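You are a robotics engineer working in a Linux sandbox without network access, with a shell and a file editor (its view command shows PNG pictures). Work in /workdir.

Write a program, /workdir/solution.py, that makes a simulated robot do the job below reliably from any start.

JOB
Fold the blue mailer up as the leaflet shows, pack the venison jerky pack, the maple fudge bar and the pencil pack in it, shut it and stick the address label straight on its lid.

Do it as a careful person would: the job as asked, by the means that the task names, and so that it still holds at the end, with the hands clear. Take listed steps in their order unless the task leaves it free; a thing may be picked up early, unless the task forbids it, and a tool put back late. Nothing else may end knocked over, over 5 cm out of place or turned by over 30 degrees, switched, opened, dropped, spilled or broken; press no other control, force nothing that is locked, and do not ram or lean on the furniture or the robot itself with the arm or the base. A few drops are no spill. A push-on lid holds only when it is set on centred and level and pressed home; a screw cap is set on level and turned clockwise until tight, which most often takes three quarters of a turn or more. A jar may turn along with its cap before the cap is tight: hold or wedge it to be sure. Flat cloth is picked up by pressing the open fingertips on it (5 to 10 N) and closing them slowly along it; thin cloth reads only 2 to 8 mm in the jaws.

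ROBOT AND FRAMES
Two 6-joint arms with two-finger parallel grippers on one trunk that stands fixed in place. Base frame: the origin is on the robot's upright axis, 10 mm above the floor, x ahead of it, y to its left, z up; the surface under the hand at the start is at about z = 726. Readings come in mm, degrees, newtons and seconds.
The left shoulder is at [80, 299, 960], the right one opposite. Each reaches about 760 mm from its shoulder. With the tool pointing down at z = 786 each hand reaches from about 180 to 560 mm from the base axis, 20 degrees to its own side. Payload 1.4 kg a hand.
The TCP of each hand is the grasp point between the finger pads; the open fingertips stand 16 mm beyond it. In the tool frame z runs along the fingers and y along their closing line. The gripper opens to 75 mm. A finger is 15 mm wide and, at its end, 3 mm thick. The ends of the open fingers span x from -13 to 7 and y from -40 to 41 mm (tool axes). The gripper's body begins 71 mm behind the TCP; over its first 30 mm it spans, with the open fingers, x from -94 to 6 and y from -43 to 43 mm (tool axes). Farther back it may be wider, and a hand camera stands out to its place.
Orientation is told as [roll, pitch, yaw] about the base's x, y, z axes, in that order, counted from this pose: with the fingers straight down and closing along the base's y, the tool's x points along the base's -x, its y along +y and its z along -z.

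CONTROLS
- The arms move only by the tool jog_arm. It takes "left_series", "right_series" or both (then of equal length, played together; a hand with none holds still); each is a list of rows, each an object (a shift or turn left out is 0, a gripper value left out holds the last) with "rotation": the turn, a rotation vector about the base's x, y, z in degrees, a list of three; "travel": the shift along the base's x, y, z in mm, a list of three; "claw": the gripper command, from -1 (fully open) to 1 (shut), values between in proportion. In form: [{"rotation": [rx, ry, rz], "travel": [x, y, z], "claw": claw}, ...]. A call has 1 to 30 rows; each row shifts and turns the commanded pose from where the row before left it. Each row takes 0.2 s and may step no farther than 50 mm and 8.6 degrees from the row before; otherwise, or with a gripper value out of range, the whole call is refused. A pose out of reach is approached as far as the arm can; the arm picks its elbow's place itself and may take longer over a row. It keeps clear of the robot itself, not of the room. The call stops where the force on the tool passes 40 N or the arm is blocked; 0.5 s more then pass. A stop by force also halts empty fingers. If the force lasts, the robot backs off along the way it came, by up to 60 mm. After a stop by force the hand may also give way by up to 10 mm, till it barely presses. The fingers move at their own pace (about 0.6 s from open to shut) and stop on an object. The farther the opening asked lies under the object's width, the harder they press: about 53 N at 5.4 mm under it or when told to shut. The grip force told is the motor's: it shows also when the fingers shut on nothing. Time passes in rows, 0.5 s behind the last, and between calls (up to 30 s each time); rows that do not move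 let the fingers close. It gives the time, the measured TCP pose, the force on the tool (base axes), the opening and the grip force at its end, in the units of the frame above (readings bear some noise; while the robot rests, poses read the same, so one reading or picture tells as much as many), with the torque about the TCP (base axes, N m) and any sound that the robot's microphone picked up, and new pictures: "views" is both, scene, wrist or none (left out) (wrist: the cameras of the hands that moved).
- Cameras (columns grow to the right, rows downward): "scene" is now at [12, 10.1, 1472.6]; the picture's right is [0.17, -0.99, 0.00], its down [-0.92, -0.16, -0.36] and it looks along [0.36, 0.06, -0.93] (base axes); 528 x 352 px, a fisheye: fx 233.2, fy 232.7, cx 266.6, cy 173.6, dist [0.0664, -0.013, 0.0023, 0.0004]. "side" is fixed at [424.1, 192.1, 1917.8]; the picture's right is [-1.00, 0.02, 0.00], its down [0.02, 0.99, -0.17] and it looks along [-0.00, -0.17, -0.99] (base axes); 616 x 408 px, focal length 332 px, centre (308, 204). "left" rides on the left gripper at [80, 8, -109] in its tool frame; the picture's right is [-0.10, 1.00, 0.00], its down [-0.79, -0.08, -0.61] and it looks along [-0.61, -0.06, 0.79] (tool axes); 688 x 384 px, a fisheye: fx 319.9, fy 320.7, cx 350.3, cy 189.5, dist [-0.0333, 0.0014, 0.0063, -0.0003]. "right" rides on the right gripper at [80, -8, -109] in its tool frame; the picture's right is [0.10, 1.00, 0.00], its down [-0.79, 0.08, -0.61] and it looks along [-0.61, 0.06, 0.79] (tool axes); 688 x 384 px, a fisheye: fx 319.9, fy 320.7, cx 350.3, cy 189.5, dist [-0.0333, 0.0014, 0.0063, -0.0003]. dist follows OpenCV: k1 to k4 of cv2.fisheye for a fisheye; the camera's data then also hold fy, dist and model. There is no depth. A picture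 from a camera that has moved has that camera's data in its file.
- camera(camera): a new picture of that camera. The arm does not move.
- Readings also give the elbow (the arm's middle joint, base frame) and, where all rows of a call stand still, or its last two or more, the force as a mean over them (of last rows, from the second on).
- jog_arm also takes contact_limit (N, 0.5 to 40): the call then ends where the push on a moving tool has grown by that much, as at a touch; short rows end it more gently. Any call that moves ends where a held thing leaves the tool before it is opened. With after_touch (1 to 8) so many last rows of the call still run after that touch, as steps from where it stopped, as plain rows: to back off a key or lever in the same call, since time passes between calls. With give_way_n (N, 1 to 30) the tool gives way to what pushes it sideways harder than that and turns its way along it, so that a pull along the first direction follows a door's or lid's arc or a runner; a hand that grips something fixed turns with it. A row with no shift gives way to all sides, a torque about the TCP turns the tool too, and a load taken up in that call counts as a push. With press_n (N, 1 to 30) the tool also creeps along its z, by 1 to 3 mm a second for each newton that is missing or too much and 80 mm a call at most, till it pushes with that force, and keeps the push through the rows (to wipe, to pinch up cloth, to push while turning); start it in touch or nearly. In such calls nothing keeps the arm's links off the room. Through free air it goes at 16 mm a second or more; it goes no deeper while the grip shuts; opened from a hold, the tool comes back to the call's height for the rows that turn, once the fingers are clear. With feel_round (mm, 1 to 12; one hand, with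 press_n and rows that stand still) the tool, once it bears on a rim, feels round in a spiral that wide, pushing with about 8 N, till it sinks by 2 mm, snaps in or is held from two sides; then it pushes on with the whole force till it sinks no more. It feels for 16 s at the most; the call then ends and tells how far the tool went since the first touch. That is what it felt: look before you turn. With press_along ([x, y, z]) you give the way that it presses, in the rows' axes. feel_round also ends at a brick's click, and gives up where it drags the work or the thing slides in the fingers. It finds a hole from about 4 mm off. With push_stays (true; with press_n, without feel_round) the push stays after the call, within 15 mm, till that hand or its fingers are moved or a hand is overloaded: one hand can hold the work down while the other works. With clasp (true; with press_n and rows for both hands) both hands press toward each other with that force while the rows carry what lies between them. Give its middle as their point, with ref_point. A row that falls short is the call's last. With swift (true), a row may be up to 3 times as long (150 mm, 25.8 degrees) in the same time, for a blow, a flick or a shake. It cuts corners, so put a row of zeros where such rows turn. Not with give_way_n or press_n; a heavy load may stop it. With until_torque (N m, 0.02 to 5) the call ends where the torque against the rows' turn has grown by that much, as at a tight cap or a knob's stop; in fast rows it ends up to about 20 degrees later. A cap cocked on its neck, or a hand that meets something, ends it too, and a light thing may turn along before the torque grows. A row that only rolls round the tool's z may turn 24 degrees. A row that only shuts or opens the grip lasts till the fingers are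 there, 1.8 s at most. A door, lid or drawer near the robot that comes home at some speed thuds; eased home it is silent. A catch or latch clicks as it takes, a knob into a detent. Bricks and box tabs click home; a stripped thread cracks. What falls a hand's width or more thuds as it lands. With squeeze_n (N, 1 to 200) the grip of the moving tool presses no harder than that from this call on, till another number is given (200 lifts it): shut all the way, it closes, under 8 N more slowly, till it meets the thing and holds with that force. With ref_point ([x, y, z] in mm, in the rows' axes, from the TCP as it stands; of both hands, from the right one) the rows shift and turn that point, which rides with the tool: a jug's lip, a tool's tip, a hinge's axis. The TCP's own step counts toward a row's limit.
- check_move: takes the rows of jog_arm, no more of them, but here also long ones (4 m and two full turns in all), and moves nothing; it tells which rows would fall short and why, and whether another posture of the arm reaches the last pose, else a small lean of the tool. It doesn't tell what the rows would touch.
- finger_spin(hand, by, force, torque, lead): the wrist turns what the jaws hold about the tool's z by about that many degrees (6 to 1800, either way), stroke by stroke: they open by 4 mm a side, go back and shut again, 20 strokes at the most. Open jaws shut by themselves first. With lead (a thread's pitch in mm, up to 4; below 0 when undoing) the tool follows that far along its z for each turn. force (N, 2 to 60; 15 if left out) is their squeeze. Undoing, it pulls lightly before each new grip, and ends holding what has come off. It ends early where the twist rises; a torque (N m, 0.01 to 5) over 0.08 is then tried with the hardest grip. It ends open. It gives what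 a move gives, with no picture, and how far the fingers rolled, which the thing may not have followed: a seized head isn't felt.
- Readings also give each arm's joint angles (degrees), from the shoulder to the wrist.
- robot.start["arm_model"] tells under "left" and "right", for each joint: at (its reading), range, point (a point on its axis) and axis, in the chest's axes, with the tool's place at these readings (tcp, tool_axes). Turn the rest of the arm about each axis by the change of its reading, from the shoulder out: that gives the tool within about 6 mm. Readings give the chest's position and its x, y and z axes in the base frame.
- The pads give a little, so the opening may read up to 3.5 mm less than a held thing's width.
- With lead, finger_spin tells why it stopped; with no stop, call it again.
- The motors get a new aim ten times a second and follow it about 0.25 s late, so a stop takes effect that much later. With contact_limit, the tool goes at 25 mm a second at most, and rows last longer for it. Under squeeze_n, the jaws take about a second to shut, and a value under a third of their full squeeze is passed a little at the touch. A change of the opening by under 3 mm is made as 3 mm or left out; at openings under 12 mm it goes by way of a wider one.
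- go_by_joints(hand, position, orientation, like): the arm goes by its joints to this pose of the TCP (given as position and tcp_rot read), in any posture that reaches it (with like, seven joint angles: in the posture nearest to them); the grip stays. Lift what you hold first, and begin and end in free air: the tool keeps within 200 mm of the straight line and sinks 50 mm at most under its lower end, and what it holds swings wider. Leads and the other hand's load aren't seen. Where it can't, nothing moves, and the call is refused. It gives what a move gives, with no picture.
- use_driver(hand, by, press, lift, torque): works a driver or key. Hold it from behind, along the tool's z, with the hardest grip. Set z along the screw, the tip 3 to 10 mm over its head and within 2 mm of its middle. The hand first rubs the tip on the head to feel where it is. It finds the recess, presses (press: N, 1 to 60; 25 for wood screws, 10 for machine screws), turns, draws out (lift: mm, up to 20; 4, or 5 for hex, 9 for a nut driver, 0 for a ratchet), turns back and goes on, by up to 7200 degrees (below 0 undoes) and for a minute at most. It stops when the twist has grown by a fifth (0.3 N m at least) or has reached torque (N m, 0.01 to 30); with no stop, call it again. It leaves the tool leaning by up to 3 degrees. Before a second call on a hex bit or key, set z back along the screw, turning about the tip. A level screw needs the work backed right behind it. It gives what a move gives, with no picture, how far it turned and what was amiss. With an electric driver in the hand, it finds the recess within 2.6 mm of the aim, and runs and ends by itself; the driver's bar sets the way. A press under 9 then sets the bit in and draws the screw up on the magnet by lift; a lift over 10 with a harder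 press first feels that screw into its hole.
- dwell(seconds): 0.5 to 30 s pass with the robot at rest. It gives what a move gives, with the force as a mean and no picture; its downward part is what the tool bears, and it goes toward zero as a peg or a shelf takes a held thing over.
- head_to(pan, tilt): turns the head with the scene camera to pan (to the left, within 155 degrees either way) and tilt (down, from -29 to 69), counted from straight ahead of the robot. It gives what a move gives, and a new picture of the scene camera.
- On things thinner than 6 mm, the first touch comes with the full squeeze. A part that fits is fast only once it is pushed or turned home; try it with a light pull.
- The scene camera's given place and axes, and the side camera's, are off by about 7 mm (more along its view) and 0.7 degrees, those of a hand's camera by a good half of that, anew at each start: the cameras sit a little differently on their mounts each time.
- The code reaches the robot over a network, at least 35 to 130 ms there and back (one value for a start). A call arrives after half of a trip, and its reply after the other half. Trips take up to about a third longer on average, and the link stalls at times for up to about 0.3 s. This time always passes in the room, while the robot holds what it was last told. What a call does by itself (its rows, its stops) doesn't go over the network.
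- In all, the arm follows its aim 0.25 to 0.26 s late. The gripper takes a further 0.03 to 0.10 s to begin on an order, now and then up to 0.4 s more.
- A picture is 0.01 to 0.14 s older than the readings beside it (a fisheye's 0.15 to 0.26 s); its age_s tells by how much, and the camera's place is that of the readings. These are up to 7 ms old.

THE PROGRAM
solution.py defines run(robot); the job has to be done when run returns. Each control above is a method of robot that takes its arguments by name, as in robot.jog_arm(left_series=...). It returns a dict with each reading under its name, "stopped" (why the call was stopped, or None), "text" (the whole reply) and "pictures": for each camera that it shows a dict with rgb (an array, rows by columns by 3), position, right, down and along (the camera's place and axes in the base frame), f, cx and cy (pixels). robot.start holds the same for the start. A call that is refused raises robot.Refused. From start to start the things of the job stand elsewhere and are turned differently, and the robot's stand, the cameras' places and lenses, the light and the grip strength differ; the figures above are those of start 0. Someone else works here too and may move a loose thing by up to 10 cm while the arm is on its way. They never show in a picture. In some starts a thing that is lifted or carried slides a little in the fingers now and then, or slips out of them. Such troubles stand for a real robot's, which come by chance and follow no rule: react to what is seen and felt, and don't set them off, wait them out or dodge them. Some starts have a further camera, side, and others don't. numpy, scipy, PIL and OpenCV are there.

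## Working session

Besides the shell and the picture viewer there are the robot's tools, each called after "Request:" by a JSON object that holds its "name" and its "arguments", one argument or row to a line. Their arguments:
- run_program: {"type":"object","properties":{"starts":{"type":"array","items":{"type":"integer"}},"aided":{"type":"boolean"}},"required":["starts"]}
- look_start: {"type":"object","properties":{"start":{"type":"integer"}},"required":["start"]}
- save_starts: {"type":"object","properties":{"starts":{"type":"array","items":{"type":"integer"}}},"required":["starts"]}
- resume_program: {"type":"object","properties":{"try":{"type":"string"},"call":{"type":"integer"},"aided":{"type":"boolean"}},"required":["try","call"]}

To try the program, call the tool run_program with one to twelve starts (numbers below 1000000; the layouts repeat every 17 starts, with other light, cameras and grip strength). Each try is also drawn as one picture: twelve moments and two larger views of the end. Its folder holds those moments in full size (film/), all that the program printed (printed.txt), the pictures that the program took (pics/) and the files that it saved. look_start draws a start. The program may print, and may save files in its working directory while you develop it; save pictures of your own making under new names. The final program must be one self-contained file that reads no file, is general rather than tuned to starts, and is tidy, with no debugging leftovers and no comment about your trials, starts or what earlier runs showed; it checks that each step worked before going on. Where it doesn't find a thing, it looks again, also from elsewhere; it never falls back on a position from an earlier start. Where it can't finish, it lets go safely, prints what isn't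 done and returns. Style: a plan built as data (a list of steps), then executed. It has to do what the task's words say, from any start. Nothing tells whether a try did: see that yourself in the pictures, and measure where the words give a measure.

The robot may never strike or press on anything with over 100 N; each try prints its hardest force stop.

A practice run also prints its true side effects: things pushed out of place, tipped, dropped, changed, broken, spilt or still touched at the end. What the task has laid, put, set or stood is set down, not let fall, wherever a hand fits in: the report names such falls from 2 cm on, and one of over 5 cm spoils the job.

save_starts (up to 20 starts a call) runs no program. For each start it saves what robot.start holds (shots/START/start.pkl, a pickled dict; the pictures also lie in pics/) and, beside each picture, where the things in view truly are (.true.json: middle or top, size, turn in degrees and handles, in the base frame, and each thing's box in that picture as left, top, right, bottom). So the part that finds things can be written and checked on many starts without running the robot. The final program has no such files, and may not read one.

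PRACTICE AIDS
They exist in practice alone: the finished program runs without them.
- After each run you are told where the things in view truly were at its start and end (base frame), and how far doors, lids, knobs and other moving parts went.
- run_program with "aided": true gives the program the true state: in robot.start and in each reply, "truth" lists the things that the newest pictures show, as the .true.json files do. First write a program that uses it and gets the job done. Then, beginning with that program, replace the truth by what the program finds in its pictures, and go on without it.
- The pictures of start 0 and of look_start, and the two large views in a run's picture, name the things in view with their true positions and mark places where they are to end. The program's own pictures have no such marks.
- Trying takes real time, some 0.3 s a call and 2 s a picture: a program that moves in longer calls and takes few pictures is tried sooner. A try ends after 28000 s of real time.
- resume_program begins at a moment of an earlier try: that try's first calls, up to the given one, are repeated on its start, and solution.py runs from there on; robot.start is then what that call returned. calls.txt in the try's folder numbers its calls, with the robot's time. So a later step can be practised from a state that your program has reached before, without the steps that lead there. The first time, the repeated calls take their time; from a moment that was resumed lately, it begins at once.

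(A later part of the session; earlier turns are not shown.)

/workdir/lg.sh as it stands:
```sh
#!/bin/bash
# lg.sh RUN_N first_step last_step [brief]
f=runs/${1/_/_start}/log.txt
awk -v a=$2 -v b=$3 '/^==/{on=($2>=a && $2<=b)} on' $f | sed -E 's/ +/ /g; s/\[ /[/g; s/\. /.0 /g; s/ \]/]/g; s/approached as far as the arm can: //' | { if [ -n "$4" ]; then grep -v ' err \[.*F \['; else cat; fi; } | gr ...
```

```bash
cd /workdir && cat src/c_move.py
```

```text
# ---------------------------------------------------------------- motion

UP = np.array([0, 0, 1.0])
NO_PUSH = np.zeros(3)
NO_LOAD = np.zeros((0, 4))
OPEN = 75

# Where a point of the tool is to go, and how hard it is to push there.  What is left out stays.
Aim = namedtuple("Aim", "side at rot jaws point push pace rows", defaults=(None, None, None, None, None, 30, 1))
Row = namedtuple("Row", "reading push jaws point")


def down(force):
    return np.array([0, 0, -force])


def backed(aim, distance, **more):
    """The aim, drawn back along the fingers."""
    return aim._replace(at=aim.at - distance * aim.rot[:, 2], **more)


def joints_for(aim, frame):
    rot = frame.axes @ aim.rot
    return inverse(aim.side, frame.to_base(aim.at) - rot @ aim.point, rot)


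class Clutter:
    """The things on the table, given as a map of their heights."""

    def __init__(self, heights, table):
        self.heights, self.corner, self.pitch = heights, MAP[0, 0] + [0, 0, table], 2 * MAP_PITCH
        solid = heights[::2, ::2, None] > np.arange(0, 400, self.pitch)
        self.field = np.full(solid.shape, 400.0)
        if solid.any():
            self.field = self.pitch * (distance_transform_edt(~solid) - distance_transform_edt(solid) + solid)

    def distance(self, points):
        """Negative inside a thing."""
        return map_coordinates(self.field, (points - self.corner).T / self.pitch, order=1, mode="nearest")


class Arm:
    """What one arm was last asked to do, and the commands that make it do so."""

    def __init__(self, side, reply):
        self.side = side
        self.jaws = reply[NAME[side] + "_grip_width"]
        self.read(reply)
        self.wanted = Row(self.reading, NO_PUSH, self.jaws, TIP)
        self.lead = np.zeros(6)
        self.sent = self.pose
        self.adrift = False  # whether the robot's commanded pose may differ from the one sent

    def read(self, reply):
        self.pose = read_pose(reply, self.side)
        self.reading = inverse(self.side, *self.pose)[0]
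        self.opening = reply[NAME[self.side] + "_grip_width"]
        self.force = np.array(reply[NAME[self.side] + "_ft_force"])
        self.torque = np.array(reply[NAME[self.side] + "_ft_torque"])

    def give_in(self):
        """After a stop the robot holds the pose that it reads."""
        self.wanted = self.wanted._replace(reading=self.reading, push=NO_PUSH)
        self.sent, self.lead, self.jaws = self.pose, np.zeros(6), None

    @property
    def lag(self):
        """The way from where the hand is to where it should be."""
        return forward(self.side, self.wanted.reading).tcp - self.pose[0]

    def command(self, row):
        """The pose to command so that the soft joints come to the row's pose with its push, or as near as they may."""
        arm = forward(self.side, row.reading)
        torques = push_torques(arm, arm.tcp + arm.rot @ row.point, row.push)
        self.lead = np.clip(self.lead + (row.reading - self.wanted.reading) / 2, -SERVO_LAG, SERVO_LAG)
        joints = np.clip(row.reading + self.lead + torques / SERVO_STIFFNESS / RAD, *JOINT_RANGE.T)
        tcp, rot = forward(self.side, joints)[:2]
        for _ in range(10):
            if body_gaps(placed(hand_balls(round(max(row.jaws, self.opening))), tcp, rot)).min() > 3:
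                break
            tcp[0] += 1.5
        return tcp, rot

    def step(self, row):
        """One row of jog_arm toward the given one, and whether it gets there."""
        tcp, rot = self.command(row)
        travel, rotation = tcp - self.sent[0], to_rotvec(rot @ self.sent[1].T)
        excess = max(1, norm(travel) / 49, norm(rotation) / 8.4)
        travel, rotation = travel / excess, rotation / excess
        self.sent, self.wanted = (self.sent[0] + travel, from_rotvec(rotation) @ self.sent[1]), row
        step = {"travel": travel.tolist(), "rotation": rotation.tolist()}
        if row.jaws != self.jaws:
            self.jaws, step["claw"] = row.jaws, float(np.clip(1 - 2 * row.jaws / OPEN, -1, 1))
        return step, excess == 1

    def take_back(self, steps, shortfall):
        """The first of these steps has fallen short by so many mm, and the others have not been made."""
        shares = [min(1, shortfall / (norm(steps[0]["travel"]) + 1e-6))] + [1] * len(steps)
        for step, share in reversed([*zip(steps, shares)]):
            self.sent = (self.sent[0] - np.multiply(step["travel"], share),
                         from_rotvec(np.multiply(step["rotation"], -share)) @ self.sent[1])
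        self.jaws, self.adrift = None, True


class Rig:
    """Both arms and the cameras, moved in true coordinates."""

    def __init__(self, robot):
        self.robot = robot
        self.arms = {side: Arm(side, robot.start) for side in SIDES}
        mounts = {}
        for side, arm in self.arms.items():
            eye, axes = given_pose(robot.start["pictures"][NAME[side]])
            mounts[side] = (eye - arm.pose[0]) @ arm.pose[1], arm.pose[1].T @ axes
        self.belief = Belief(mounts)
        self.casts = dict.fromkeys(NAME, 1.0)
        self.clutter = Clutter(np.zeros(MAP.shape[:2]), 0)
        self.clicks = 0
        self.random = np.random.default_rng(0)

    def call(self, control, **arguments):
        try:
            reply = getattr(self.robot, control)(**arguments)
        except self.robot.Refused as refusal:
            raise Trouble(f"{control} was refused: {refusal}")
        if "left_position" in reply:
            for arm in self.arms.values():
                arm.read(reply)
        self.clicks += str(reply.get("heard")).count("click")
        return reply

    def posture(self, side):
        arm = self.arms[side]
        return forward(side, self.belief.from_reading(side, arm.reading, arm.wanted.push))

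    def balls(self, side):
        return arm_balls(self.posture(side), hand_balls(round(self.arms[side].opening)))

    def place_of(self, side, frame=None):
        arm = self.posture(side)
        return (frame or self.belief.frame).to_local(arm.tcp + arm.rot @ self.arms[side].wanted.point)

    def picture(self, side):
        picture = self.call("camera", camera=NAME[side])["pictures"][NAME[side]]
        arm = self.arms.get(side)
        view = View(side, picture, arm and arm.reading, arm and arm.wanted.push, self.casts[side])
        self.belief.place(view)
        view.mask_robot(np.vstack([self.balls(LEFT), self.balls(RIGHT)]))
        return view

    def play(self, rows, **options):
        """Send rows, each a dict by side.  Where a call merely ends early or falls short, it is taken up again."""
        rows, hitches = list(rows), 0
        while rows:
            series, numbers, done = {side: [] for row in rows for side in row}, [], 0
            while done < len(rows) and len(numbers) < 30:
                steps = {side: self.arms[side].step(rows[done].get(side, self.arms[side].wanted)) for side in series}
                for side in series:
                    series[side].append(steps[side][0])
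                numbers.append(done)
                done += all(arrived for _, arrived in steps.values())
            reply = self.call("jog_arm", **{NAME[side] + "_series": series[side] for side in series}, **options)
            let_go = re.search(r"stopped in row (\d+).*held thing left", reply["text"])
            short = re.search(r"(\w+) hand out of reach.*?row (\d+).*?short by ([\d.]+) mm", reply["text"])
            if reply["stopped"]:
                for side in SIDES if "force" in reply["stopped"] else series:
                    self.arms[side].give_in()
                if not let_go:
                    raise Trouble(reply["stopped"])
                hitches += 1
                done = numbers[int(let_go[1]) - 1] + (hitches > 3)
            elif short:
                hand, row, shortfall = short[1], int(short[2]) - 1, float(short[3])
                for side in series:
                    self.arms[side].take_back(series[side][row:], shortfall * (NAME[side] == hand))
                if shortfall > 25:
                    raise Trouble("a pose was out of reach")
                done = numbers[row] + 1
            rows = rows[done:]

    def settle(self, side):
        """Bring the arm's commanded pose back to the one on record, from which short rows and pressing take it."""
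        arm = self.arms[side]
        (tcp, rot), arm.adrift = arm.sent, False
        self.call("go_by_joints", hand=NAME[side], position=tcp.tolist(),
                  orientation=Rotation.from_matrix(rot @ TOOL_DOWN).as_euler("xyz", degrees=True).tolist())

    def resolve(self, aim, last, frame):
        """An aim's start and end in the base frame, each as place of the point, axes and push."""
        point = last.point if aim.point is None else np.array(aim.point, float)
        arm = forward(aim.side, self.belief.from_reading(aim.side, last.reading, last.push))
        start = arm.tcp + arm.rot @ point, arm.rot, last.push
        end = (start[0] if aim.at is None else frame.to_base(aim.at),
               start[1] if aim.rot is None else frame.axes @ aim.rot,
               start[2] if aim.push is None else frame.axes @ aim.push)
        return start, end, last._replace(point=point, jaws=last.jaws if aim.jaws is None else aim.jaws)

    def rows_for(self, steps, frame):
        """Rows for straight moves through the steps, and the least margin of the joints."""
        last = {side: arm.wanted for side, arm in self.arms.items()}
        rows, margins = [], []
        for step in steps:
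            aims = [step] if isinstance(step, Aim) else step
            legs = [(aim, *self.resolve(aim, last[aim.side], frame)) for aim in aims]
            count = int(np.ceil(max(
                max(aim.rows, norm(b[0] - a[0]) / aim.pace, norm(to_rotvec(b[1] @ a[1].T)) / 6, norm(b[2] - a[2]) / 9)
                for aim, a, b, _ in legs) - 0.02))
            for share in np.arange(1, count + 1) / count:
                for aim, a, b, row in legs:
                    rot = from_rotvec(share * to_rotvec(b[1] @ a[1].T)) @ a[1]
                    place, push = a[0] + share * (b[0] - a[0]), a[2] + share * (b[2] - a[2])
                    joints, margin = inverse(aim.side, place - rot @ row.point, rot)
                    last[aim.side] = row._replace(reading=self.belief.to_reading(aim.side, joints, push), push=push)
                    margins.append(margin)
                rows.append({aim.side: last[aim.side] for aim in aims})
        return rows, min(margins)

    def move(self, *steps, frame=None, **options):
        """Go straight through the steps; a step is an aim, or a list of aims for both hands."""
        rows, margin = self.rows_for(steps, frame or self.belief.frame)
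        if margin < -6:
            raise Trouble("a move would leave the arm's reach")
        self.play(rows, **options)

    def clearance_test(self, side, opening, load=NO_LOAD):
        """A function that tells how far the arm stays from everything at given joint angles."""
        card, others = cKDTree(card_points(*self.belief.poses())), self.balls(-side)
        hand = np.vstack([hand_balls(round(opening)), load])

        def clearance(joints):
            balls = arm_balls(forward(side, joints), hand)
            centres = balls[:, :3]
            distances = (card.query(centres, distance_upper_bound=120)[0], self.clutter.distance(centres),
                         centres[:, 2] - self.belief.table)
            return min((distances - balls[:, 3]).min(), gap(balls, others) - 10, self.belief.leeway(side, joints, hand)[1])

        return clearance

    def route(self, side, goal, clearance, room):
        """Joint angles, row by row, of a short way that keeps `room` from everything."""
        limits = JOINT_RANGE.T + [[6], [-6]]
        corners = straight = np.linspace(self.belief.from_reading(side, self.arms[side].wanted.reading, NO_PUSH), goal, 4)
        at_start, at_goal = clearance(corners[0]), clearance(goal)
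        best = None
        for attempt in range(400):
            trial = corners.copy()
            if attempt:
                which = (slice(1, 2), slice(2, 3), slice(1, 3))[attempt % 3]
                inward = (straight - corners)[which] * self.random.uniform(0, 0.5, 6) * (attempt % 2)
                jitter = self.random.normal(0, 2 + 16 * self.random.random() ** 2, 6)
                trial[which] = np.clip(trial[which] + inward + jitter, *limits)
            way = np.vstack([joint_steps(side, a, b) for a, b in zip(trial, trial[1:])])
            gone = np.cumsum(norm(np.diff(way, axis=0, prepend=trial[:1]) * [1, 1, 1, 0.5, 0.5, 0.4]))
            needed = np.minimum(room, np.minimum(at_start + gone, at_goal + gone[-1] - gone) - 4)
            lack = np.maximum(needed - [clearance(joints) for joints in way], 0)
            cost = np.sum(lack + lack ** 2 / 2) + gone[-1]
            if best is None or cost < best[0]:
                best, corners = (cost, way, lack.max()), trial
            if best[2] < 3 + attempt / 40 and not 0 < attempt < 60:
                return best[1]
        raise Trouble("there is no free way for the arm")

    def travel(self, *aims, frame=None, room=25, load=NO_LOAD):
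        """Take hands through free air to their aims, one after the other.  One that is in the other's way goes first."""
        trips = []
        for aim in aims:
            _, (place, rot, _), row = self.resolve(aim, self.arms[aim.side].wanted, frame or self.belief.frame)
            goal, margin = inverse(aim.side, place - rot @ row.point, rot)
            if margin < -6:
                raise Trouble("a pose is out of reach")
            between_arms = gap(arm_balls(forward(aim.side, goal), hand_balls(round(row.jaws))), self.balls(-aim.side))
            trips.append((max(0, 35 - between_arms), aim.side, row, goal))
        for _, side, row, goal in sorted(trips, key=lambda trip: trip[0]):
            arm = self.arms[side]
            way = self.route(side, goal, self.clearance_test(side, max(row.jaws, arm.opening), load), room)
            readings = [self.belief.to_reading(side, joints, NO_PUSH) for joints in [*way, goal, goal]]
            self.play({side: row._replace(reading=reading, push=NO_PUSH)} for reading in readings)
            if arm.adrift or norm(arm.lag) > 7:
                self.settle(side)


def joint_steps(side, start, end):
    """Joint angles after start, up to end, about a brisk row apart."""
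    poses = [forward(side, joints) for joints in np.linspace(start, end, 4)]
    rows = max(max(norm(b.tcp - a.tcp) / 40, norm(cv2.Rodrigues(b.rot @ a.rot.T)[0].T)[0] / (7.5 * RAD))
               for a, b in zip(poses, poses[1:]))
    return np.linspace(start, end, int(3 * rows) + 2)[1:]
```

```bash
cd /workdir && ./lg.sh 083_97 1 5 b | head -150
```

```text
== 1 lift the front wall's edge call 64 t97
 drag to [307.8 -126.6 742.0] -121
 68 peek [260.3 -179.0 742.0 -83.3] err [-1.7 1.0 -1.0 0.7] fit 0.81
 70 blue[279, -134, 744] y-111 t0
 71 blue[290, -118, 744] y-116 t0
 72 blue[290, -119, 744] y-116 t0
 80 inspect 0.97 [288.7 -117.4 742.0 -115.6] err [-1.3 1.6 -1.0 0.4] fit 0.92
 drag to [303.8 -124.2 742.0] -122
 84 peek [288.9 -116.9 742.0 -115.6] err [-1.1 2.1 -1.0 0.4] fit 0.89
 86 blue[306, -123, 744] y-122 t0
 87 blue[305, -123, 744] y-122 t0
 95 inspect 0.97 [303.6 -121.7 742.0 -122.2] err [-1.4 1.3 -1.0 -0.2] fit 0.93
 spare 27 lying 24
 97 peek [302.8 -114.9 742.0 -122.7] err [-2.2 8.1 -1.0 -0.7] fit 0.89
 99 blue[303, -122, 744] y-122 t0 fw=4
 100 fw=37
 101 fw=13
 107 inspect 0.97 [300.9 -120.3 742.0 -122.3] err [-2.1 1.7 -1.0 -0.3] fit 0.93
== 2 fold the front wall up call 107 t195
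 spare 8 lying 23
 111 peek [301.0 -120.4 742.0 -122.2] err [-2.0 1.6 -1.0 -0.2] fit 0.88
 115 blue[308, -123, 744] y-125 t0 fw=20
 117 blue[307, -123, 744] y-125 t0
 120 blue[308, -123, 744] y-125 t0
 126 inspect 0.97 [305.6 -121.5 742.0 -125.0] err [-2.4 1.5 -1.0 -0.0] fit 0.91
== 2 fold the front wall up call 126 t234
 spare 18 lying 22
 130 peek [305.6 -122.0 742.0 -125.0] err [-2.4 1.0 -1.0 -0.0] fit 0.88
 134 blue[312, -124, 744] y-127 t0 fw=22
 145 inspect 0.97 [309.5 -122.8 742.0 -127.1] err [-2.5 1.2 -1.0 -0.1] fit 0.91
== 2 fold the front wall up call 145 t279
 spare 26 lying 27
 149 peek [310.0 -122.6 742.0 -127.1] err [-2.0 1.4 -1.0 -0.1] fit 0.88
 151 blue[311, -124, 744] y-127 t0
 153 blue[315, -125, 744] y-129 t0
 164 inspect 0.97 [313.2 -123.5 742.0 -128.9] err [-1.8 1.5 -1.0 0.1] fit 0.91
== 2 fold the front wall up call 164 t324
 spare 30 lying 31
 168 peek [313.4 -123.7 742.0 -128.8] err [-1.6 1.3 -1.0 0.2] fit 0.88
 172 blue[320, -127, 744] y-132 t0 fw=50
 173 fw=47 rfe=6
 177 blue[321, -127, 744] y-131 t0 fw=26 rfe=0
 183 inspect 0.97 [318.9 -125.3 742.0 -131.2] err [-2.1 1.7 -1.0 -0.2] fit 0.92
== 2 fold the front wall up call 183 t371
 spare 25 lying 31
 187 peek [319.0 -125.2 742.0 -131.1] err [-2.0 1.8 -1.0 -0.1] fit 0.88
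 191 blue[321, -127, 745] y-131 t1 fw=87 rfe=-2
 192 fw=92
 193 blue[321, -127, 744] y-132 t0 lfe=-28 fw=147 rfe=-28
 195 lfe=-12 fw=85 rfe=-12
 202 inspect 0.96 [319.4 -125.8 742.0 -131.4] err [-1.6 1.2 -1.0 0.6] fit 0.95
== 3 fold the right front ear in call 202 t417
 drag to [288.2 -153.9 742.0] -78
 206 peek [319.5 -125.4 742.0 -131.3] err [-1.5 1.6 -1.0 0.7] fit 0.91
 208 blue[302, -148, 744] y-98 t0 rfe=-9
 209 blue[305, -150, 744] y-92 t0 fw=80
 218 inspect 0.95 [303.1 -149.4 742.0 -91.5] err [-1.9 0.6 -1.0 0.5] fit 0.86
 drag to [275.8 -122.7 742.0] -74
 222 peek [303.8 -149.1 742.0 -91.4] err [-1.2 0.9 -1.0 0.6] fit 0.90
 224 blue[269, -132, 744] y-78 t0 lfe=-9
 233 inspect 0.96 [267.1 -131.4 742.0 -77.4] err [-1.9 0.6 -1.0 0.6] rfe -1/-9 fit 0.91
 spare 7 lying 32
 237 peek [266.9 -131.4 742.0 -77.3] err [-2.1 0.6 -1.0 0.7] rfe -0/-9 fit 0.92
 242 rfe=-2
 243 rfe=11 fw=88
 245 rfe=144
 247 rfe=84 fw=86
 254 inspect 0.96 [266.6 -131.6 742.0 -77.5] err [-2.4 0.4 -1.0 0.5] fit 0.94
== 4 fold the left front ear in call 254 t528
 drag to [289.6 -124.0 742.0] -110
 258 peek [266.7 -131.2 742.0 -77.4] err [-2.3 0.8 -1.0 0.6] fit 0.94
 260 blue[276, -119, 744] y-106 t0
 261 blue[280, -118, 744] y-107 t0
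 270 inspect 0.96 [278.1 -117.0 742.0 -106.7] err [-1.9 1.0 -1.0 0.3] fit 0.97
 spare 17 lying 20
 274 peek [277.8 -116.9 742.0 -106.6] err [-2.2 1.1 -1.0 0.4] fit 0.93
 279 lfe=1
 280 blue[279, -118, 744] y-107 t0 lfe=12
 282 lfe=143 fw=89
 284 lfe=83 fw=86
 291 inspect 0.96 [277.8 -116.6 742.0 -106.5] err [-1.2 1.4 -1.0 0.5] fit 0.98
== 5 lift the right back ear's edge call 291 t605
 spare 10 lying 20
 293 peek [278.3 -116.7 742.0 -106.5] err [-0.7 1.3 -1.0 0.5] fit 0.88
 295 blue[279, -121, 744] y-107 t0 rbe=5
 296 blue[279, -119, 744] y-107 t0 rbe=8
 297 blue[280, -118, 744] y-107 t0
 303 inspect 0.96 [277.7 -117.1 742.0 -106.6] err [-2.3 0.9 -1.0 0.4] fit 0.97
== 5 lift the right back ear's edge call 303 t633
 spare 9 lying 20
 305 peek [278.7 -116.2 742.0 -106.5] err [-1.3 1.8 -1.0 0.5] fit 0.96
 306 ['stopped in row 7 (right hand): the force on the tool passed its limit at 41 N (the readings are from after the stop); the commanded pose is now the measu
!! lift the right back ear's edge: stopped in row 7 (right hand): the force on the tool passed its limit at 41 N (the readings are from after the stop); the com
 315 inspect 0.96 [277.7 -117.0 742.0 -106.6] err [-2.3 1.0 -1.0 0.4] fit 0.97
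== 5 lift the right back ear's edge call 315 t652
 spare 10 lying 20
!! settle right 316 [6.7 1.8 4.2]
 318 peek [279.0 -115.8 742.0 -106.4] err [-1.0 2.2 -1.0 0.6] fit 0.95
 320 blue[279, -119, 744] y-107 t0 rbe=13
 321 blue[280, -117, 744] y-107 t0 rbe=48
 322 rbe=23
 328 inspect 0.96 [278.2 -115.8 742.0 -106.6] err [-1.8 1.2 -1.0 0.4] fit 0.98
```

```bash
cd /workdir && ./lg.sh 083_84 11 12 | head -70; cat src/z_dev.py
```

```text
== 11 fold the right wall call 277 t541
 spare 8 lying 57
 281 peek [371.9 14.2 743.7 -92.4] err [-0.1 0.2 -1.3 -0.4] fit 0.94
 282 t551 l [-95.6 -5.4 34.2] err [-0.6 -1.4 -0.8] F [-1.1 0.2 1.2] g 34.0
 283 blue[373, 14, 747] y-92 t0
 283 t552 l [-96.0 -5.0 33.2] err [-1.0 -1.0 -1.8] F [-1.6 -2.4 0.3] g 8.5
 284 t553 l [-96.0 -5.0 33.2] err [-1.0 -1.0 -1.8] F [-1.6 -1.9 -0.4] g 8.5
 285 blue[370, 18, 746] y-93 t0 riw=9 rwt=9 row=19
 285 t558 l [-96.6 -4.7 34.2] err [-1.6 -0.7 -0.8] F [-4.1 -3.6 16.0] g 8.8
 285 t558 r [222.5 -2.9 46.2] err [2.5 1.1 -1.8] F [0.8 -1.0 -1.1] g 0.0
 286 riw=7 row=90
 286 t562 r [83.3 -2.5 129.1] err [0.9 1.5 0.5] F [3.5 -3.2 0.3] g 0.0
 287 riw=13 rwt=16 rfe=90
 287 t565 r [72.5 -1.7 121.5] err [0.5 2.3 1.9] F [4.1 -2.3 2.6] g 0.0
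 288 rwt=32
 288 t571 r [93.8 -2.7 94.3] err [0.1 1.3 1.8] F [2.4 -1.7 2.4] g 75.1
 289 rwt=63 rbe=90
 289 t573 r [78.6 -2.1 71.5] err [-1.6 1.9 2.3] F [1.0 -0.6 4.3] g 75.1
 290 riw=59 rwt=99
 290 t576 r [77.8 0.0 18.4] err [-6.2 4.0 3.4] F [1.7 -1.1 2.2] g 32.3
 291 blue[371, 18, 746] y-93 t0 riw=108 rwt=72
 291 t579 r [88.9 -0.5 19.1] err [-7.1 3.5 5.1] F [5.3 -3.6 10.8] g 8.8
 292 riw=107 rwt=73 ['stopped in row 7 (right hand): the force on the tool passed its limit at 44 N (the readings are from after the stop); the commanded pose i
 292 t581 r [87.5 -48.5 85.4] err [0.0 0.0 0.] F [3.5 -5.6 16.5] g 8.8
!! fold the right wall: stopped in row 7 (right hand): the force on the tool passed its limit at 44 N (the readings are from after the stop); the commanded pose
 293 t582 l [-99.2 -5.9 32.6] err [-0.1 -0.2 -0.5] F [-0.5 -0.9 1.5] g 22.8
 294 t584 l [-113.4 368.0 844.9] err [0.2 -2.2 -1.5] F [1.2 0.9 -2.0] g 22.8
 295 riw=102 rwt=77
 295 t586 r [93.1 -1.1 12.8] err [2.5 -2.7 -5.1] F [-0.2 0.5 1.0] g 22.8
 296 blue[371, 16, 746] y-93 t0
 296 t588 r [83.7 362.4 819.6] err [5.0 -4.4 -6.9] F [0.1 0.2 -2.8] g 22.8
 297 t590 r [88.4 357.5 883.5] err [4.7 -4.9 -6.1] F [0.8 0.4 -1.1] g 22.8
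!! settle right 299 [4.8 4.6 6.0]
 304 inspect 0.94 [371.1 17.2 743.7 -92.7] err [0.1 1.2 -1.3 0.3] rwt 90/77 riw 90/102 fit 0.95
== 12 click the right wall's two tabs home call 304 t599
 spare 32 lying 154
 306 peek [371.1 17.5 743.7 -92.9] err [0.1 1.5 -1.3 0.1] rwt 90/77 riw 90/102 fit 0.92
 307 t606 r [88.6 -5.0 15.5] err [0.6 -1.0 -0.5] F [2.4 -2.6 0.1] g 40.1
 308 blue[375, 22, 747] y-93 t0 rwt=79
 308 t609 r [88.1 -3.3 15.5] err [-7.9 0.7 1.5] F [3.0 -2.0 3.5] g 8.5
 309 blue[376, 20, 746] y-93 t0 riw=89 rwt=92 heard click, click
 309 t612 r [87.6 -47.4 79.7] err [-5.6 3.8 1.1] F [0.7 -2.3 3.2] g 9.5
 310 blue[375, 17, 747] y-92 t0 riw=86 rwt=95
 310 t615 r [91.3 -48.7 79.5] err [-1.9 2.5 0.9] F [0.6 0.1 2.0] g 14.6
 311 t617 r [94.8 -5.3 109.1] err [-0.2 -1.3 -0.9] F [-0.7 -0.0 -1.9] g 29.6
 317 inspect 0.95 [374.4 17.8 743.7 -92.2] err [-0.6 0.8 -2.3 -0.2] rwt 90/95 riw 90/86 fit 0.97


# ================================================================ development wrapper
import pickle, base64, zlib, time, traceback
np.set_printoptions(precision=1, suppress=True, linewidth=220)
TN = {'front': 'front wall', 'back': 'back wall', 'lid': 'lid', 'tuck': 'tuck flap', 'front ear': 'front ear', 'back ear': 'back ear', 'wing': 'lid wing', 'outer': 'outer wall', 'ridge': 'wall top', 'inner': 'inner wall'}
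def tname(p): return 'blue mailer ' + (TN[p] if isinstance(p, str) else NAME[p[1]] + ' ' + TN[p[0]])
def short(n): return ''.join(w[0] for w in n.split()[2:])
def log(*a):
    with open('log.txt', 'a') as f: _print(*a, file=f)
_print = print
def print(*a):
    log('!!', *a); SAID.append(a)
    if SAID[-4:].count(a) > 3 and 'tries' in DEV: raise Halt
SAID = []
class Halt(BaseException): pass
_Job = Job
class Job(_Job):
    n = 0; t = 0; T = {}; cur = None; attempts = 0
    def call(self, control, **k):
        r = super().call(control, **k); self.n += 1; self.t = r.get('t', self.t); out = []
        for t in r.get('truth') or []:
            old = self.T.get(t['name'], {})
            if 'now' in t:
                if abs(t['now'] - old.get('now', 0)) > 1.5: out.append('%s=%.0f' % (short(t['name']), t['now']))
            elif 'tilt' in t and old and any(t[k] != old[k] for k in ('centre', 'yaw', 'tilt')): out.insert(0, '%s%s y%.0f t%s' % (t['name'][:4], [int(x) for x in t['centre']], t['yaw'], t['tilt']))
            self.T[t['name']] = t
        if r.get('stopped') or 'out of reach' in r['text']: out.append(str([l[:160] for l in r['text'].split('\n') if 'stopped' in l or 'reach' in l][:2])); open('text%03d.txt' % self.n, 'w').write(r['text'] + repr(k))
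        if r.get('heard'): out.append('heard ' + str(r['heard']))
        if out: log('     ', self.n, ' '.join(out))
        return r
    def move(self, *steps, frame=None, **k):
        F = frame or self.belief.frame
        try: return super().move(*steps, frame=frame, **k)
        finally:
            for s in sorted({a.side for st in steps for a in ([st] if isinstance(st, Aim) else st)}):
                a = self.arms[s]; w = forward(s, self.belief.from_reading(s, a.wanted.reading, a.wanted.push)); p = self.place_of(s, F)
                log('  ', self.n, 't%.0f' % self.t, NAME[s][0], p, 'err', p - F.to_local(w.tcp + w.rot @ a.wanted.point), 'F', a.force @ F.axes, 'g', a.opening)
            if self.cur in DEV.get('film', ()):
                for s in DEV.get('cams', SIDES): self.picture(s)
    def play(self, rows, **k):
        rows = list(rows); cur = {s: a.wanted for s, a in self.arms.items()}; m = 99
        for row in rows:
            cur.update(row); A, B = [arm_balls(forward(s, cur[s].reading), hand_balls(round(cur[s].jaws))) for s in SIDES]
            m = min(m, (cdist(A[:, :3], B[:, :3]) - B[:, 3] - A[:, 3:]).min())
        if m < 18: log('   arms %.0f' % m)
        return super().play(rows, **k)
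    def picture(self, side):
        v = super().picture(side)
        if 'fake' not in self.robot.start:
            pickle.dump(dict(side=side, picture=v.picture, reading=v.reading, push=v.push, cast=self.casts[side], balls=np.vstack([self.balls(LEFT), self.balls(RIGHT)]), mean=self.belief.mean.copy(), mounts=self.belief.mounts, T=dict(self.T), step=self.cur), open('p%03d_%s.pkl' % (self.n, NAME[side][0]), 'wb'))
        return v
    def report(self, tag):
        B = self.belief; t = self.T.get('blue mailer'); f = np.r_[B.frame.origin, B.frame.yaw]
        log('  ', self.n, tag, f, 'err', f - [*t['centre'], t['yaw']] + [0, 0, 1, 0] if t else '', ' '.join('%s %.0f/%.0f' % (short(tname(p)), B.angle(p), self.T.get(tname(p), {}).get('now', np.nan)) for p in PARTS[1:] if abs(B.angle(p) - self.T.get(tname(p), {}).get('now', 0)) > 3), 'fit %.2f' % FIT[0])
    def peek(self, *a):
        try: super().peek(*a)
        finally: self.report('peek')
    def inspect(self, *a):
        try: super().inspect(*a)
        finally: self.report('inspect %.2f' % self.belief.agreement(self.views or []))
    def spot(self, thing, view):
        f = super().spot(thing, view); t = self.T.get(thing.name)
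        log('  ', self.n, 'spot', thing.name[:5], NAME[view.side][0], f and (np.r_[f.origin[:2] - t['centre'][:2], wrap(f.yaw - t['yaw'], 180)] if t else np.r_[f.origin, f.yaw])); return f
    def settle(self, side):
        if 'travel' in [f.name for f in traceback.extract_stack()]: log('!! settle', NAME[side], self.n, self.arms[side].lag)
        super().settle(side)
    def shift(self, goal):
        log('   drag to', goal.origin, round(goal.yaw)); super().shift(goal)
    def haul(self, aims, acts):
        bp = self.better_place
        def f(n, e):
            g = bp(n, e); F = g or self.belief.frame
            if g: log('   drag to', g.origin, '%.0fH' % g.yaw)
            log('   spare %.0f' % n[0].spare(F, self), 'lying %.0f' % self.clutter.distance(card_points(*panel_poses(F, self.belief.mean[88:]))).min()); del self.better_place; return g
        self.better_place = f; super().haul(aims, acts)
    def make_room(self, coming):
        super().make_room(coming); log('   spare %.0f' % Needs(coming[0]).spare(self.belief.frame, self), 'lying %.0f' % self.clutter.distance(card_points(*self.belief.poses())).min())
    def perform(self, plan):
        left = super().perform(plan); T = self.T
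        if T:
            F = Frame(T['blue mailer']['centre'], T['blue mailer']['yaw'])
            log('!! END t%.0f clicks %d' % (self.t, self.clicks), *['%s%s y%.0f t%s' % (n.name[:3], np.int32(F.to_local(np.array(T[n.name]['centre']))).tolist(), wrap(T[n.name]['yaw'] - F.yaw, 180), T[n.name]['tilt']) for n in [*PACKS, LABEL]], *['%s=%.0f' % (short(n), t['now']) for n, t in T.items() if 'now' in t and abs(t['now'] - 90) > 4])
        return left
    def attempt(self, step, later):
        self.cur = PLAN.index(step)
        S = {k: v for k, v in vars(self).items() if k not in ('robot', 'views', 'arms', 'belief', 'places', 'facts', 'taken')}; S['facts'] = [getattr(f, 'name', f) for f in self.facts]
        S['clutter'] = np.int16(self.clutter.heights); S['T'] = dict(self.T)
        pickle.dump((S, vars(self.belief), {s: {**vars(a), 'wanted': tuple(a.wanted)} for s, a in self.arms.items()}, {k.name: (f.origin, f.yaw) for k, f in self.places.items()}), open('state_%02d_%03d.pkl' % (self.cur, self.n), 'wb'))
        log('== %d %s  call %d t%.0f' % (self.cur, step.name, self.n, self.t))
        if self.cur >= DEV.get('stop', 99): raise Halt
        TRIES[self.cur] = TRIES.get(self.cur, 0) + 1
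        if TRIES[self.cur] > DEV.get('tries', 19) + 2 * ('pack' in step.name): raise Halt
        super().attempt(step, later)
FIT = [0]; TRIES = {}
_update = Belief.update
def _upd(self, *a):
    FIT[0] = _update(self, *a); return FIT[0]
Belief.update = _upd
def restore(job, state):
    S, B, A, P = state; vars(job).update(S); vars(job.belief).update(B); job.clutter = Clutter(job.clutter, job.belief.table)
    for s in SIDES: vars(job.arms[s]).update(A[s]); job.arms[s].wanted = Row(*A[s]['wanted'])
    N = {t.name: t for t in [*PACKS, LABEL]}; job.places = {N[k]: Frame(*f) for k, f in P.items()}; job.facts = {N.get(f, f) for f in job.facts}; job.taken = None; job.attempts = 0; job.clicks = DEV.get('clicks', job.clicks)
_run = run
def run(robot):
    try:
        if 'state' not in DEV: return _run(robot)
        job = Job.__new__(Job); job.robot = robot; job.belief = Belief(None); job.arms = {s: Arm.__new__(Arm) for s in SIDES}; job.views = type('V', (list,), {'__bool__': lambda s: True})(); job.earlier = None
        restore(job, pickle.loads(zlib.decompress(base64.b64decode(DEV['state']))))
        job.earlier = job.belief.mean.copy()
        if 'experiment' in globals(): return experiment(job)
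        for step in job.perform(PLAN[DEV.get('at', job.cur):]): print('Not done:', step.name)
    except Halt: log('!! halt')
    except Exception: log(traceback.format_exc()); _print("CRASHED, see log.txt")
```

```bash
cd /workdir && ./lg.sh 083_97 2 2 | head -100
```

```text
== 2 fold the front wall up call 107 t195
 spare 8 lying 23
 111 peek [301.0 -120.4 742.0 -122.2] err [-2.0 1.6 -1.0 -0.2] fit 0.88
 112 t204 r [38.6 44.1 1.6] err [0.6 -0.9 -1.4] F [1.4 -1.0 4.0] g 0.0
 113 t205 r [38.5 44.1 0.9] err [0.5 -0.9 -2.1] F [1.1 1.2 19.2] g 0.0
 114 t206 r [39.7 43.3 0.5] err [1.7 -1.7 -2.5] F [0.9 2.2 21.7] g 0.0
 115 blue[308, -123, 744] y-125 t0 fw=20
 116 t214 l [-66.7 -39.8 57.6] err [3.3 20.2 1.1] F [-0.6 -5.5 -0.5] g 74.8
 117 blue[307, -123, 744] y-125 t0
 118 t221 l [-71.6 8.9 24.7] err [-1.6 15.1 -3.1] F [-0.8 -4.6 0.3] g 74.8
 119 t223 l [-69.6 -74.2 110.9] err [0.4 0.1 0.5] F [0.5 2.9 -0.9] g 74.8
 120 blue[308, -123, 744] y-125 t0
 120 t225 r [38.3 45.9 82.0] err [0.3 0.9 -1.0] F [-1.1 1.6 -1.4] g 0.0
 126 inspect 0.97 [305.6 -121.5 742.0 -125.0] err [-2.4 1.5 -1.0 -0.0] fit 0.91
== 2 fold the front wall up call 126 t234
 spare 18 lying 22
 130 peek [305.6 -122.0 742.0 -125.0] err [-2.4 1.0 -1.0 -0.0] fit 0.88
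 131 t249 r [39.3 45.2 1.8] err [1.3 0.2 -1.2] F [0.1 -1.3 3.3] g 0.0
 132 t250 r [38.5 45.4 1.3] err [0.5 0.4 -1.7] F [0.8 0.8 15.4] g 0.0
 133 t251 r [40.5 43.8 -0.4] err [2.5 -1.2 -3.4] F [-0.2 2.0 26.2] g 0.0
 134 blue[312, -124, 744] y-127 t0 fw=22
 135 t259 l [-67.7 -39.6 58.0] err [2.3 20.4 1.5] F [-0.9 -5.3 -0.2] g 75.1
 137 t266 l [-72.3 8.7 24.8] err [-2.3 14.9 -3.0] F [-0.3 -6.6 1.1] g 75.1
 138 t268 l [-70.4 -73.6 110.6] err [-0.4 0.7 0.2] F [-0.2 2.0 -1.2] g 75.1
 139 t270 r [38.1 44.9 83.0] err [0.1 -0.1 -0.0] F [-0.9 1.2 -2.5] g 0.0
 145 inspect 0.97 [309.5 -122.8 742.0 -127.1] err [-2.5 1.2 -1.0 -0.1] fit 0.91
== 2 fold the front wall up call 145 t279
 spare 26 lying 27
 149 peek [310.0 -122.6 742.0 -127.1] err [-2.0 1.4 -1.0 -0.1] fit 0.88
 150 t295 r [39.3 44.2 1.9] err [1.3 -0.8 -1.1] F [0.5 -0.9 2.4] g 0.0
 151 blue[311, -124, 744] y-127 t0
 151 t296 r [39.4 45.5 1.0] err [1.4 0.5 -2.0] F [0.4 0.4 19.6] g 0.0
 152 t297 r [41.2 44.0 0.0] err [3.2 -1.0 -3.0] F [1.1 0.7 24.1] g 0.0
 153 blue[315, -125, 744] y-129 t0
 154 t304 l [-68.2 -39.7 58.0] err [1.8 20.3 1.5] F [-1.0 -5.6 0.1] g 74.8
 156 t312 l [-71.8 10.1 25.2] err [-1.8 16.3 -2.6] F [0.2 -6.7 -0.2] g 74.8
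 157 t314 l [-70.7 -73.6 111.7] err [-0.7 0.7 1.3] F [-0.2 3.1 -1.7] g 74.8
 158 t316 r [38.3 43.7 82.5] err [0.3 -1.3 -0.5] F [-0.3 1.0 -2.0] g 0.0
 164 inspect 0.97 [313.2 -123.5 742.0 -128.9] err [-1.8 1.5 -1.0 0.1] fit 0.91
== 2 fold the front wall up call 164 t324
 spare 30 lying 31
 168 peek [313.4 -123.7 742.0 -128.8] err [-1.6 1.3 -1.0 0.2] fit 0.88
 169 t341 r [39.2 44.3 1.8] err [1.2 -0.7 -1.2] F [0.4 -1.0 2.2] g 0.0
 170 t342 r [38.6 44.6 1.3] err [0.6 -0.4 -1.7] F [0.8 2.2 18.7] g 0.0
 171 t343 r [40.2 43.4 -0.0] err [2.2 -1.6 -3.0] F [0.1 1.8 25.3] g 0.0
 172 blue[320, -127, 744] y-132 t0 fw=50
 173 fw=47 rfe=6
 173 t350 l [-68.9 -39.4 58.5] err [1.1 20.6 2.0] F [0.2 -3.7 -0.6] g 75.1
 175 t358 l [-71.9 9.9 25.1] err [-1.9 16.0 -2.7] F [-0.4 -6.6 0.6] g 75.1
 176 t360 l [-70.9 -74.7 110.5] err [-0.9 -0.4 0.1] F [-0.2 0.9 -1.9] g 75.1
 177 blue[321, -127, 744] y-131 t0 fw=26 rfe=0
 177 t362 r [38.6 44.5 82.4] err [0.6 -0.5 -0.6] F [0.6 0.7 -2.6] g 0.0
 183 inspect 0.97 [318.9 -125.3 742.0 -131.2] err [-2.1 1.7 -1.0 -0.2] fit 0.92
== 2 fold the front wall up call 183 t371
 spare 25 lying 31
 187 peek [319.0 -125.2 742.0 -131.1] err [-2.0 1.8 -1.0 -0.1] fit 0.88
 188 t387 r [38.6 43.1 2.1] err [0.6 -1.9 -0.9] F [0.3 1.0 1.5] g 0.0
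 189 t388 r [38.9 44.8 1.2] err [0.9 -0.2 -1.8] F [0.9 -0.1 18.6] g 0.0
 190 t389 r [40.0 43.5 0.1] err [2.0 -1.5 -2.9] F [-0.4 -0.0 22.7] g 0.0
 191 blue[321, -127, 745] y-131 t1 fw=87 rfe=-2
 192 fw=92
 192 t396 l [-71.1 -58.4 56.5] err [-1.1 1.6 0.0] F [0.8 -8.2 -1.5] g 74.8
 193 blue[321, -127, 744] y-132 t0 lfe=-28 fw=147 rfe=-28
 194 t404 l [-69.3 -7.7 34.9] err [0.7 -1.6 7.1] F [-0.7 -6.8 11.6] g 74.5
 195 lfe=-12 fw=85 rfe=-12
 195 t406 l [-68.9 -74.3 111.1] err [1.1 0.0 0.7] F [-0.5 2.7 -1.7] g 74.5
 196 t408 r [38.2 44.8 83.0] err [0.2 -0.2 -0.0] F [-1.6 1.0 -2.4] g 0.0
 202 inspect 0.96 [319.4 -125.8 742.0 -131.4] err [-1.6 1.2 -1.0 0.6] fit 0.95
```

```bash
cd /workdir && for n in 70 84 69 81; do echo "-- $n"; awk '/^==/{s=$0} /trea/{print s " :: " $0}' runs/083_start$n/log.txt | cut -c1-200; done; grep -h "trea" runs/082_start*/log.txt | head
```

```text
-- 70
== 7 lift the left back ear's edge  call 198 t380 ::       213 trea[524, 255, 745] y92 t0
== 11 fold the right wall  call 285 t565 ::       297 trea[555, 240, 745] y104 t0
-- 84
== 14 pack the maple fudge bar  call 337 t660 ::       343 trea[464, 385, 749] y73 t0 penc[386, 409, 757] y71 t0 mapl[456, 388, 757] y73 t0
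== 15 pack the pencil pack  call 357 t695 ::       363 trea[468, 384, 749] y73 t0 penc[380, 411, 757] y72 t0
-- 69
== 3 fold the right front ear in  call 113 t201 ::       129 trea[404, 321, 733] y-146 t0
-- 81
== 7 lift the left back ear's edge  call 182 t346 ::       197 trea[514, 274, 736] y98 t0
== 15 pack the pencil pack  call 330 t648 ::       336 trea[514, 274, 736] y97 t0
      311 trea[610, 339, 747] y-41 t0 penc[663, 399, 755] y-43 t0 mapl[614, 344, 755] y-41 t0
      331 trea[399, 328, 739] y162 t0 penc[374, 252, 746] y160 t0 mapl[423, 377, 746] y162 t0
      306 trea[513, 385, 738] y-111 t0 penc[590, 356, 745] y-113 t1
      657 trea[437, 274, 740] y-16 t0 penc[460, 351, 748] y-18 t0 mapl[441, 227, 747] y-17 t0
```

```bash
cd /workdir && ./lg.sh 083_70 7 7 | head -30; ./lg.sh 083_70 9 11 b| head -70; ls runs/083_start97/p1[0-9]*; cat show.py; cat st.py
```

```text
== 7 lift the left back ear's edge call 198 t380
 drag to [357.6 -58.6 739.1] -78
 202 peek [365.2 -114.4 739.1 -101.4] err [-0.8 -0.4 -1.9 -0.4] fit 0.90
 203 t394 l [-150.8 0.2 8.6] err [-0.8 0.2 0.6] F [0.1 -0.8 1.7] g 0.0
 203 t394 r [149.8 -0.8 8.0] err [-0.2 -0.8 0.0] F [0.3 0.6 1.9] g 0.0
 204 penc[445, 251, 753] y91 t0 mapl[525, 254, 753] y93 t0 veni[604, 258, 753] y94 t0 blue[359, -77, 742] y-85 t0
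 204 t400 l [-188.1 -82.9 2.3] err [6.9 6.4 -5.7] F [-0.8 -1.7 6.7] g 0.0
 204 t400 r [71.2 59.3 1.0] err [-1.6 -0.3 -7.0] F [-2.2 3.3 7.2] g 0.0
 205 t401 l [-195.5 -88.4 43.0] err [-0.5 0.9 -10.0] F [0.4 0.8 -2.6] g 0.0
 205 t401 r [73.8 59.8 41.6] err [1.0 0.1 -11.4] F [-0.1 0.7 -2.5] g 0.0
 213 trea[524, 255, 745] y92 t0
 213 inspect 0.95 [358.4 -77.7 739.1 -84.7] err [-0.6 -0.7 -1.9 0.3] fit 0.96
 spare 9 lying 20
 215 peek [358.1 -77.1 739.1 -84.7] err [-0.9 -0.1 -1.9 0.3] fit 0.92
 216 t417 l [-85.4 83.7 2.6] err [0.6 -1.3 0.1] F [5.8 -0.8 27.2] g 69.3
 217 blue[359, -74, 742] y-84 t0 lbe=5
 217 t422 l [-83.8 81.8 2.4] err [0.2 -3.2 -0.1] F [-1.9 -1.2 23.7] g 59.8
 218 blue[359, -75, 742] y-84 t0 lbe=40
 218 t428 l [-85.2 84.2 -0.1] err [-1.2 -0.8 -2.6] F [-1.1 -1.4 18.3] g 52.2
 219 blue[359, -75, 742] y-85 t0 lbe=18
 219 t431 l [-88.9 87.5 52.6] err [1.1 2.5 0.1] F [0.1 -0.4 -2.5] g 75.0
 225 inspect 0.95 [358.9 -75.8 739.1 -84.6] err [-0.1 -0.8 -1.9 0.4] fit 0.96
== 9 fold the back wall and the left wall call 243 t471
 spare 49 lying 20
 245 peek [358.0 -75.8 739.1 -84.7] err [-1.0 -0.8 -1.9 0.3] fit 0.95
 247 blue[358, -75, 742] y-85 t0 lbe=90
 249 blue[363, -76, 742] y-86 t0 bw=56
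 251 peek [361.9 -77.4 739.1 -85.3] err [-1.1 -1.4 -1.9 0.7] fit 0.95
 252 blue[363, -76, 742] y-85 t0
 253 blue[363, -77, 742] y-86 t0 rbe=90
 drag to [376.4 -176.5 739.1] -125H
 spare 28 lying 26
 255 penc[477, 220, 753] y102 t0 mapl[555, 240, 753] y104 t0 veni[632, 259, 753] y106 t0 blue[375, -166, 743] y-125 t0 rbe=88 lbe=92 rlw=-2
 256 blue[380, -172, 744] y-128 t1
 257 blue[378, -172, 743] y-127 t1 lbe=86
 258 blue[379, -173, 743] y-128 t0 rbe=87 bw=92
 259 blue[379, -174, 743] y-128 t0
 261 peek [378.4 -175.0 739.1 -127.8] err [-0.6 -1.0 -2.9 0.2] fw 82/86 rbe 82/87 fit 0.94
 262 blue[382, -174, 770] y-127 t24 rbe=90 bw=69 l=-3
 263 blue[376, -179, 742] y-129 t0 liw=5 lwt=5 bw=88 low=8
 265 peek [374.5 -178.8 739.1 -128.5] err [-1.5 0.2 -1.9 0.5] fw 82/86 lwt 1/5 liw 1/5 rbe 82/90 fit 0.89
 266 liw=7 lwt=9 low=90 lfe=90
 267 liw=13 lwt=16
 268 blue[376, -179, 742] y-128 t0 lwt=33 lbe=90
 269 lwt=65
 270 blue[376, -179, 743] y-129 t0 llw=-2
 271 blue[376, -181, 742] y-129 t0 liw=92 lwt=68
 272 blue[376, -181, 744] y-129 t1 liw=111
 273 blue[377, -181, 742] y-130 t0
 274 liw=108
 arms 14
 275 blue[377, -182, 743] y-130 t1 liw=112
 arms 14
 276 blue[377, -182, 742] y-130 t0 liw=101 lwt=79
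 arms 14
 277 blue[378, -182, 742] y-130 t0 liw=85 lwt=95 heard click, click
 arms 15
 279 blue[378, -180, 742] y-132 t0 rbe=85 l=-1
 280 bw=90 fw=88
 285 inspect 0.92 [377.6 -181.0 739.1 -131.8] err [-0.4 -1.0 -1.9 0.2] lwt 91/95 liw 91/85 fit 0.92
== 11 fold the right wall call 285 t565
 drag to [410.2 -67.5 739.1] -100
 287 peek [377.9 -182.0 739.1 -131.4] err [-0.1 -2.0 -1.9 0.6] lwt 91/95 liw 91/85 fit 0.79
 291 blue[407, -67, 742] y-101 t0
 297 trea[555, 240, 745] y104 t0
 297 inspect 0.93 [407.8 -66.4 739.1 -100.8] err [0.8 0.6 -1.9 0.2] liw 91/86 fit 0.90
 spare 22 lying 69
 301 peek [407.0 -68.1 739.1 -100.7] err [0.0 -1.1 -1.9 0.3] liw 91/86 fit 0.95
 305 blue[407, -62, 742] y-101 t0 riw=9 rwt=10 row=19
 306 riw=6 rwt=7 row=90 rfe=90
 307 riw=12 rwt=14
 308 rwt=30 riw=13
 309 rwt=61 rbe=90
 310 riw=60 rwt=99
 311 riw=103 rwt=77
 312 blue[407, -62, 743] y-101 t0 riw=91 rwt=90 heard click, click
 313 blue[407, -62, 742] y-101 t0 riw=88 rwt=92
 315 blue[409, -65, 742] y-101 t0
 321 inspect 0.93 [409.0 -65.2 739.1 -100.9] err [0.0 -0.2 -1.9 0.1] liw 91/87 fit 0.92
runs/083_start97/p104_l.pkl
runs/083_start97/p105_s.pkl
runs/083_start97/p106_r.pkl
runs/083_start97/p110_l.pkl
runs/083_start97/p111_r.pkl
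runs/083_start97/p123_l.pkl
runs/083_start97/p124_s.pkl
runs/083_start97/p125_r.pkl
runs/083_start97/p129_l.pkl
runs/083_start97/p130_r.pkl
runs/083_start97/p142_l.pkl
runs/083_start97/p143_s.pkl
runs/083_start97/p144_r.pkl
runs/083_start97/p148_l.pkl
runs/083_start97/p149_r.pkl
runs/083_start97/p161_l.pkl
runs/083_start97/p162_s.pkl
runs/083_start97/p163_r.pkl
runs/083_start97/p167_l.pkl
runs/083_start97/p168_r.pkl
runs/083_start97/p180_l.pkl
runs/083_start97/p181_s.pkl
runs/083_start97/p182_r.pkl
runs/083_start97/p186_l.pkl
runs/083_start97/p187_r.pkl
runs/083_start97/p199_l.pkl
"""show.py RUN_N cols scale [-e] calls... (a-b ranges, optional :lrs)"""
from t0 import *
run='/workdir/runs/'+sys.argv[1].replace('_','_start'); ims=[]; edges='-e' in sys.argv
for sp in sys.argv[4:]:
    if sp=='-e': continue
    if '_' in sp: run='/workdir/runs/'+sp.replace('_','_start'); continue
    k,_,cs=sp.partition(':'); a,_,b=k.partition('-')
    for f in sorted(glob.glob(run+'/p*.pkl')):
        n=int(f.split('/')[-1][1:-6])
        if int(a)<=n<=int(b or a) and f[-5] in (cs or 'lrs'):
            B,v=pic(f); im=draw(B,v) if edges else v.picture['rgb'][:,:,::-1].copy()
            im=cv2.rotate(im,1) if v.side else cv2.resize(im[50:242,92:436],(688,384),interpolation=cv2.INTER_CUBIC)
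            cv2.putText(im,'%d%s'%(n,f[-5]),(4,30),0,1,(0,255,255),2); ims.append(im)
mont(ims,int(sys.argv[2]),float(sys.argv[3]))
"""offline job from a saved state"""
import runpy,glob,pickle,numpy as np,os
G={}; exec(compile(open('/workdir/solution.py').read(),'/workdir/solution.py','exec'),G); G['log']=print; G['print']=print; globals().update({k:v for k,v in G.items() if k[:2]!='__'})
def load(run,step,i=0):
    f=sorted(glob.glob(f'/workdir/runs/{run.replace("_","_start")}/state_{step:02d}_*.pkl'))[i]
    J=G['_Job']; job=J.__new__(J); job.belief=Belief(None); job.arms={s:Arm.__new__(Arm) for s in SIDES}; job.views=None
    restore(job,pickle.load(open(f,'rb')))
    def play(rows,**k):
        for row in rows:
            for s,r in row.items(): a=job.arms[s]; a.wanted=r; a.reading=r.reading; a.pose=forward(s,r.reading)[:2]; a.opening=r.jaws; job.trace.append((s,r.reading,a.pose[0]))
    job.play=play; job.trace=[]; job.peek=job.sight=job.holds=lambda *a:None
    return job
def why(job,acts,frame=None):
    F=frame or job.belief.frame; print(' frame',F.origin,round(F.yaw))
    for side, shapes, tcps, rots, balls, owners in Needs(acts).hands:
        b=placed(balls,F.origin,F.axes); q,m=inverse(side,F.to_base(tcps),F.axes@rots); c=job.clutter.distance(b[:,:3])-b[:,3]; g=body_gaps(b); L=np.array([job.belief.leeway(side,*x) for x in zip(q,shapes)])
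        print('  ',side,'margin',round(m.min()),np.int32(q[m.argmin()]),'clutter',round(c.min()),np.int32(balls[c.argmin()]),'body',round(g.min()),np.int32(balls[g.argmin()]),'leeway',L.min(0))
def dry(k,step,i=0):
    os.system(f'rm -f /workdir/runs/dry_start0; ln -s /tmp/dry/{k} /workdir/runs/dry_start0'); j=load('dry_0',step,i); os.remove('/workdir/runs/dry_start0'); return j
```

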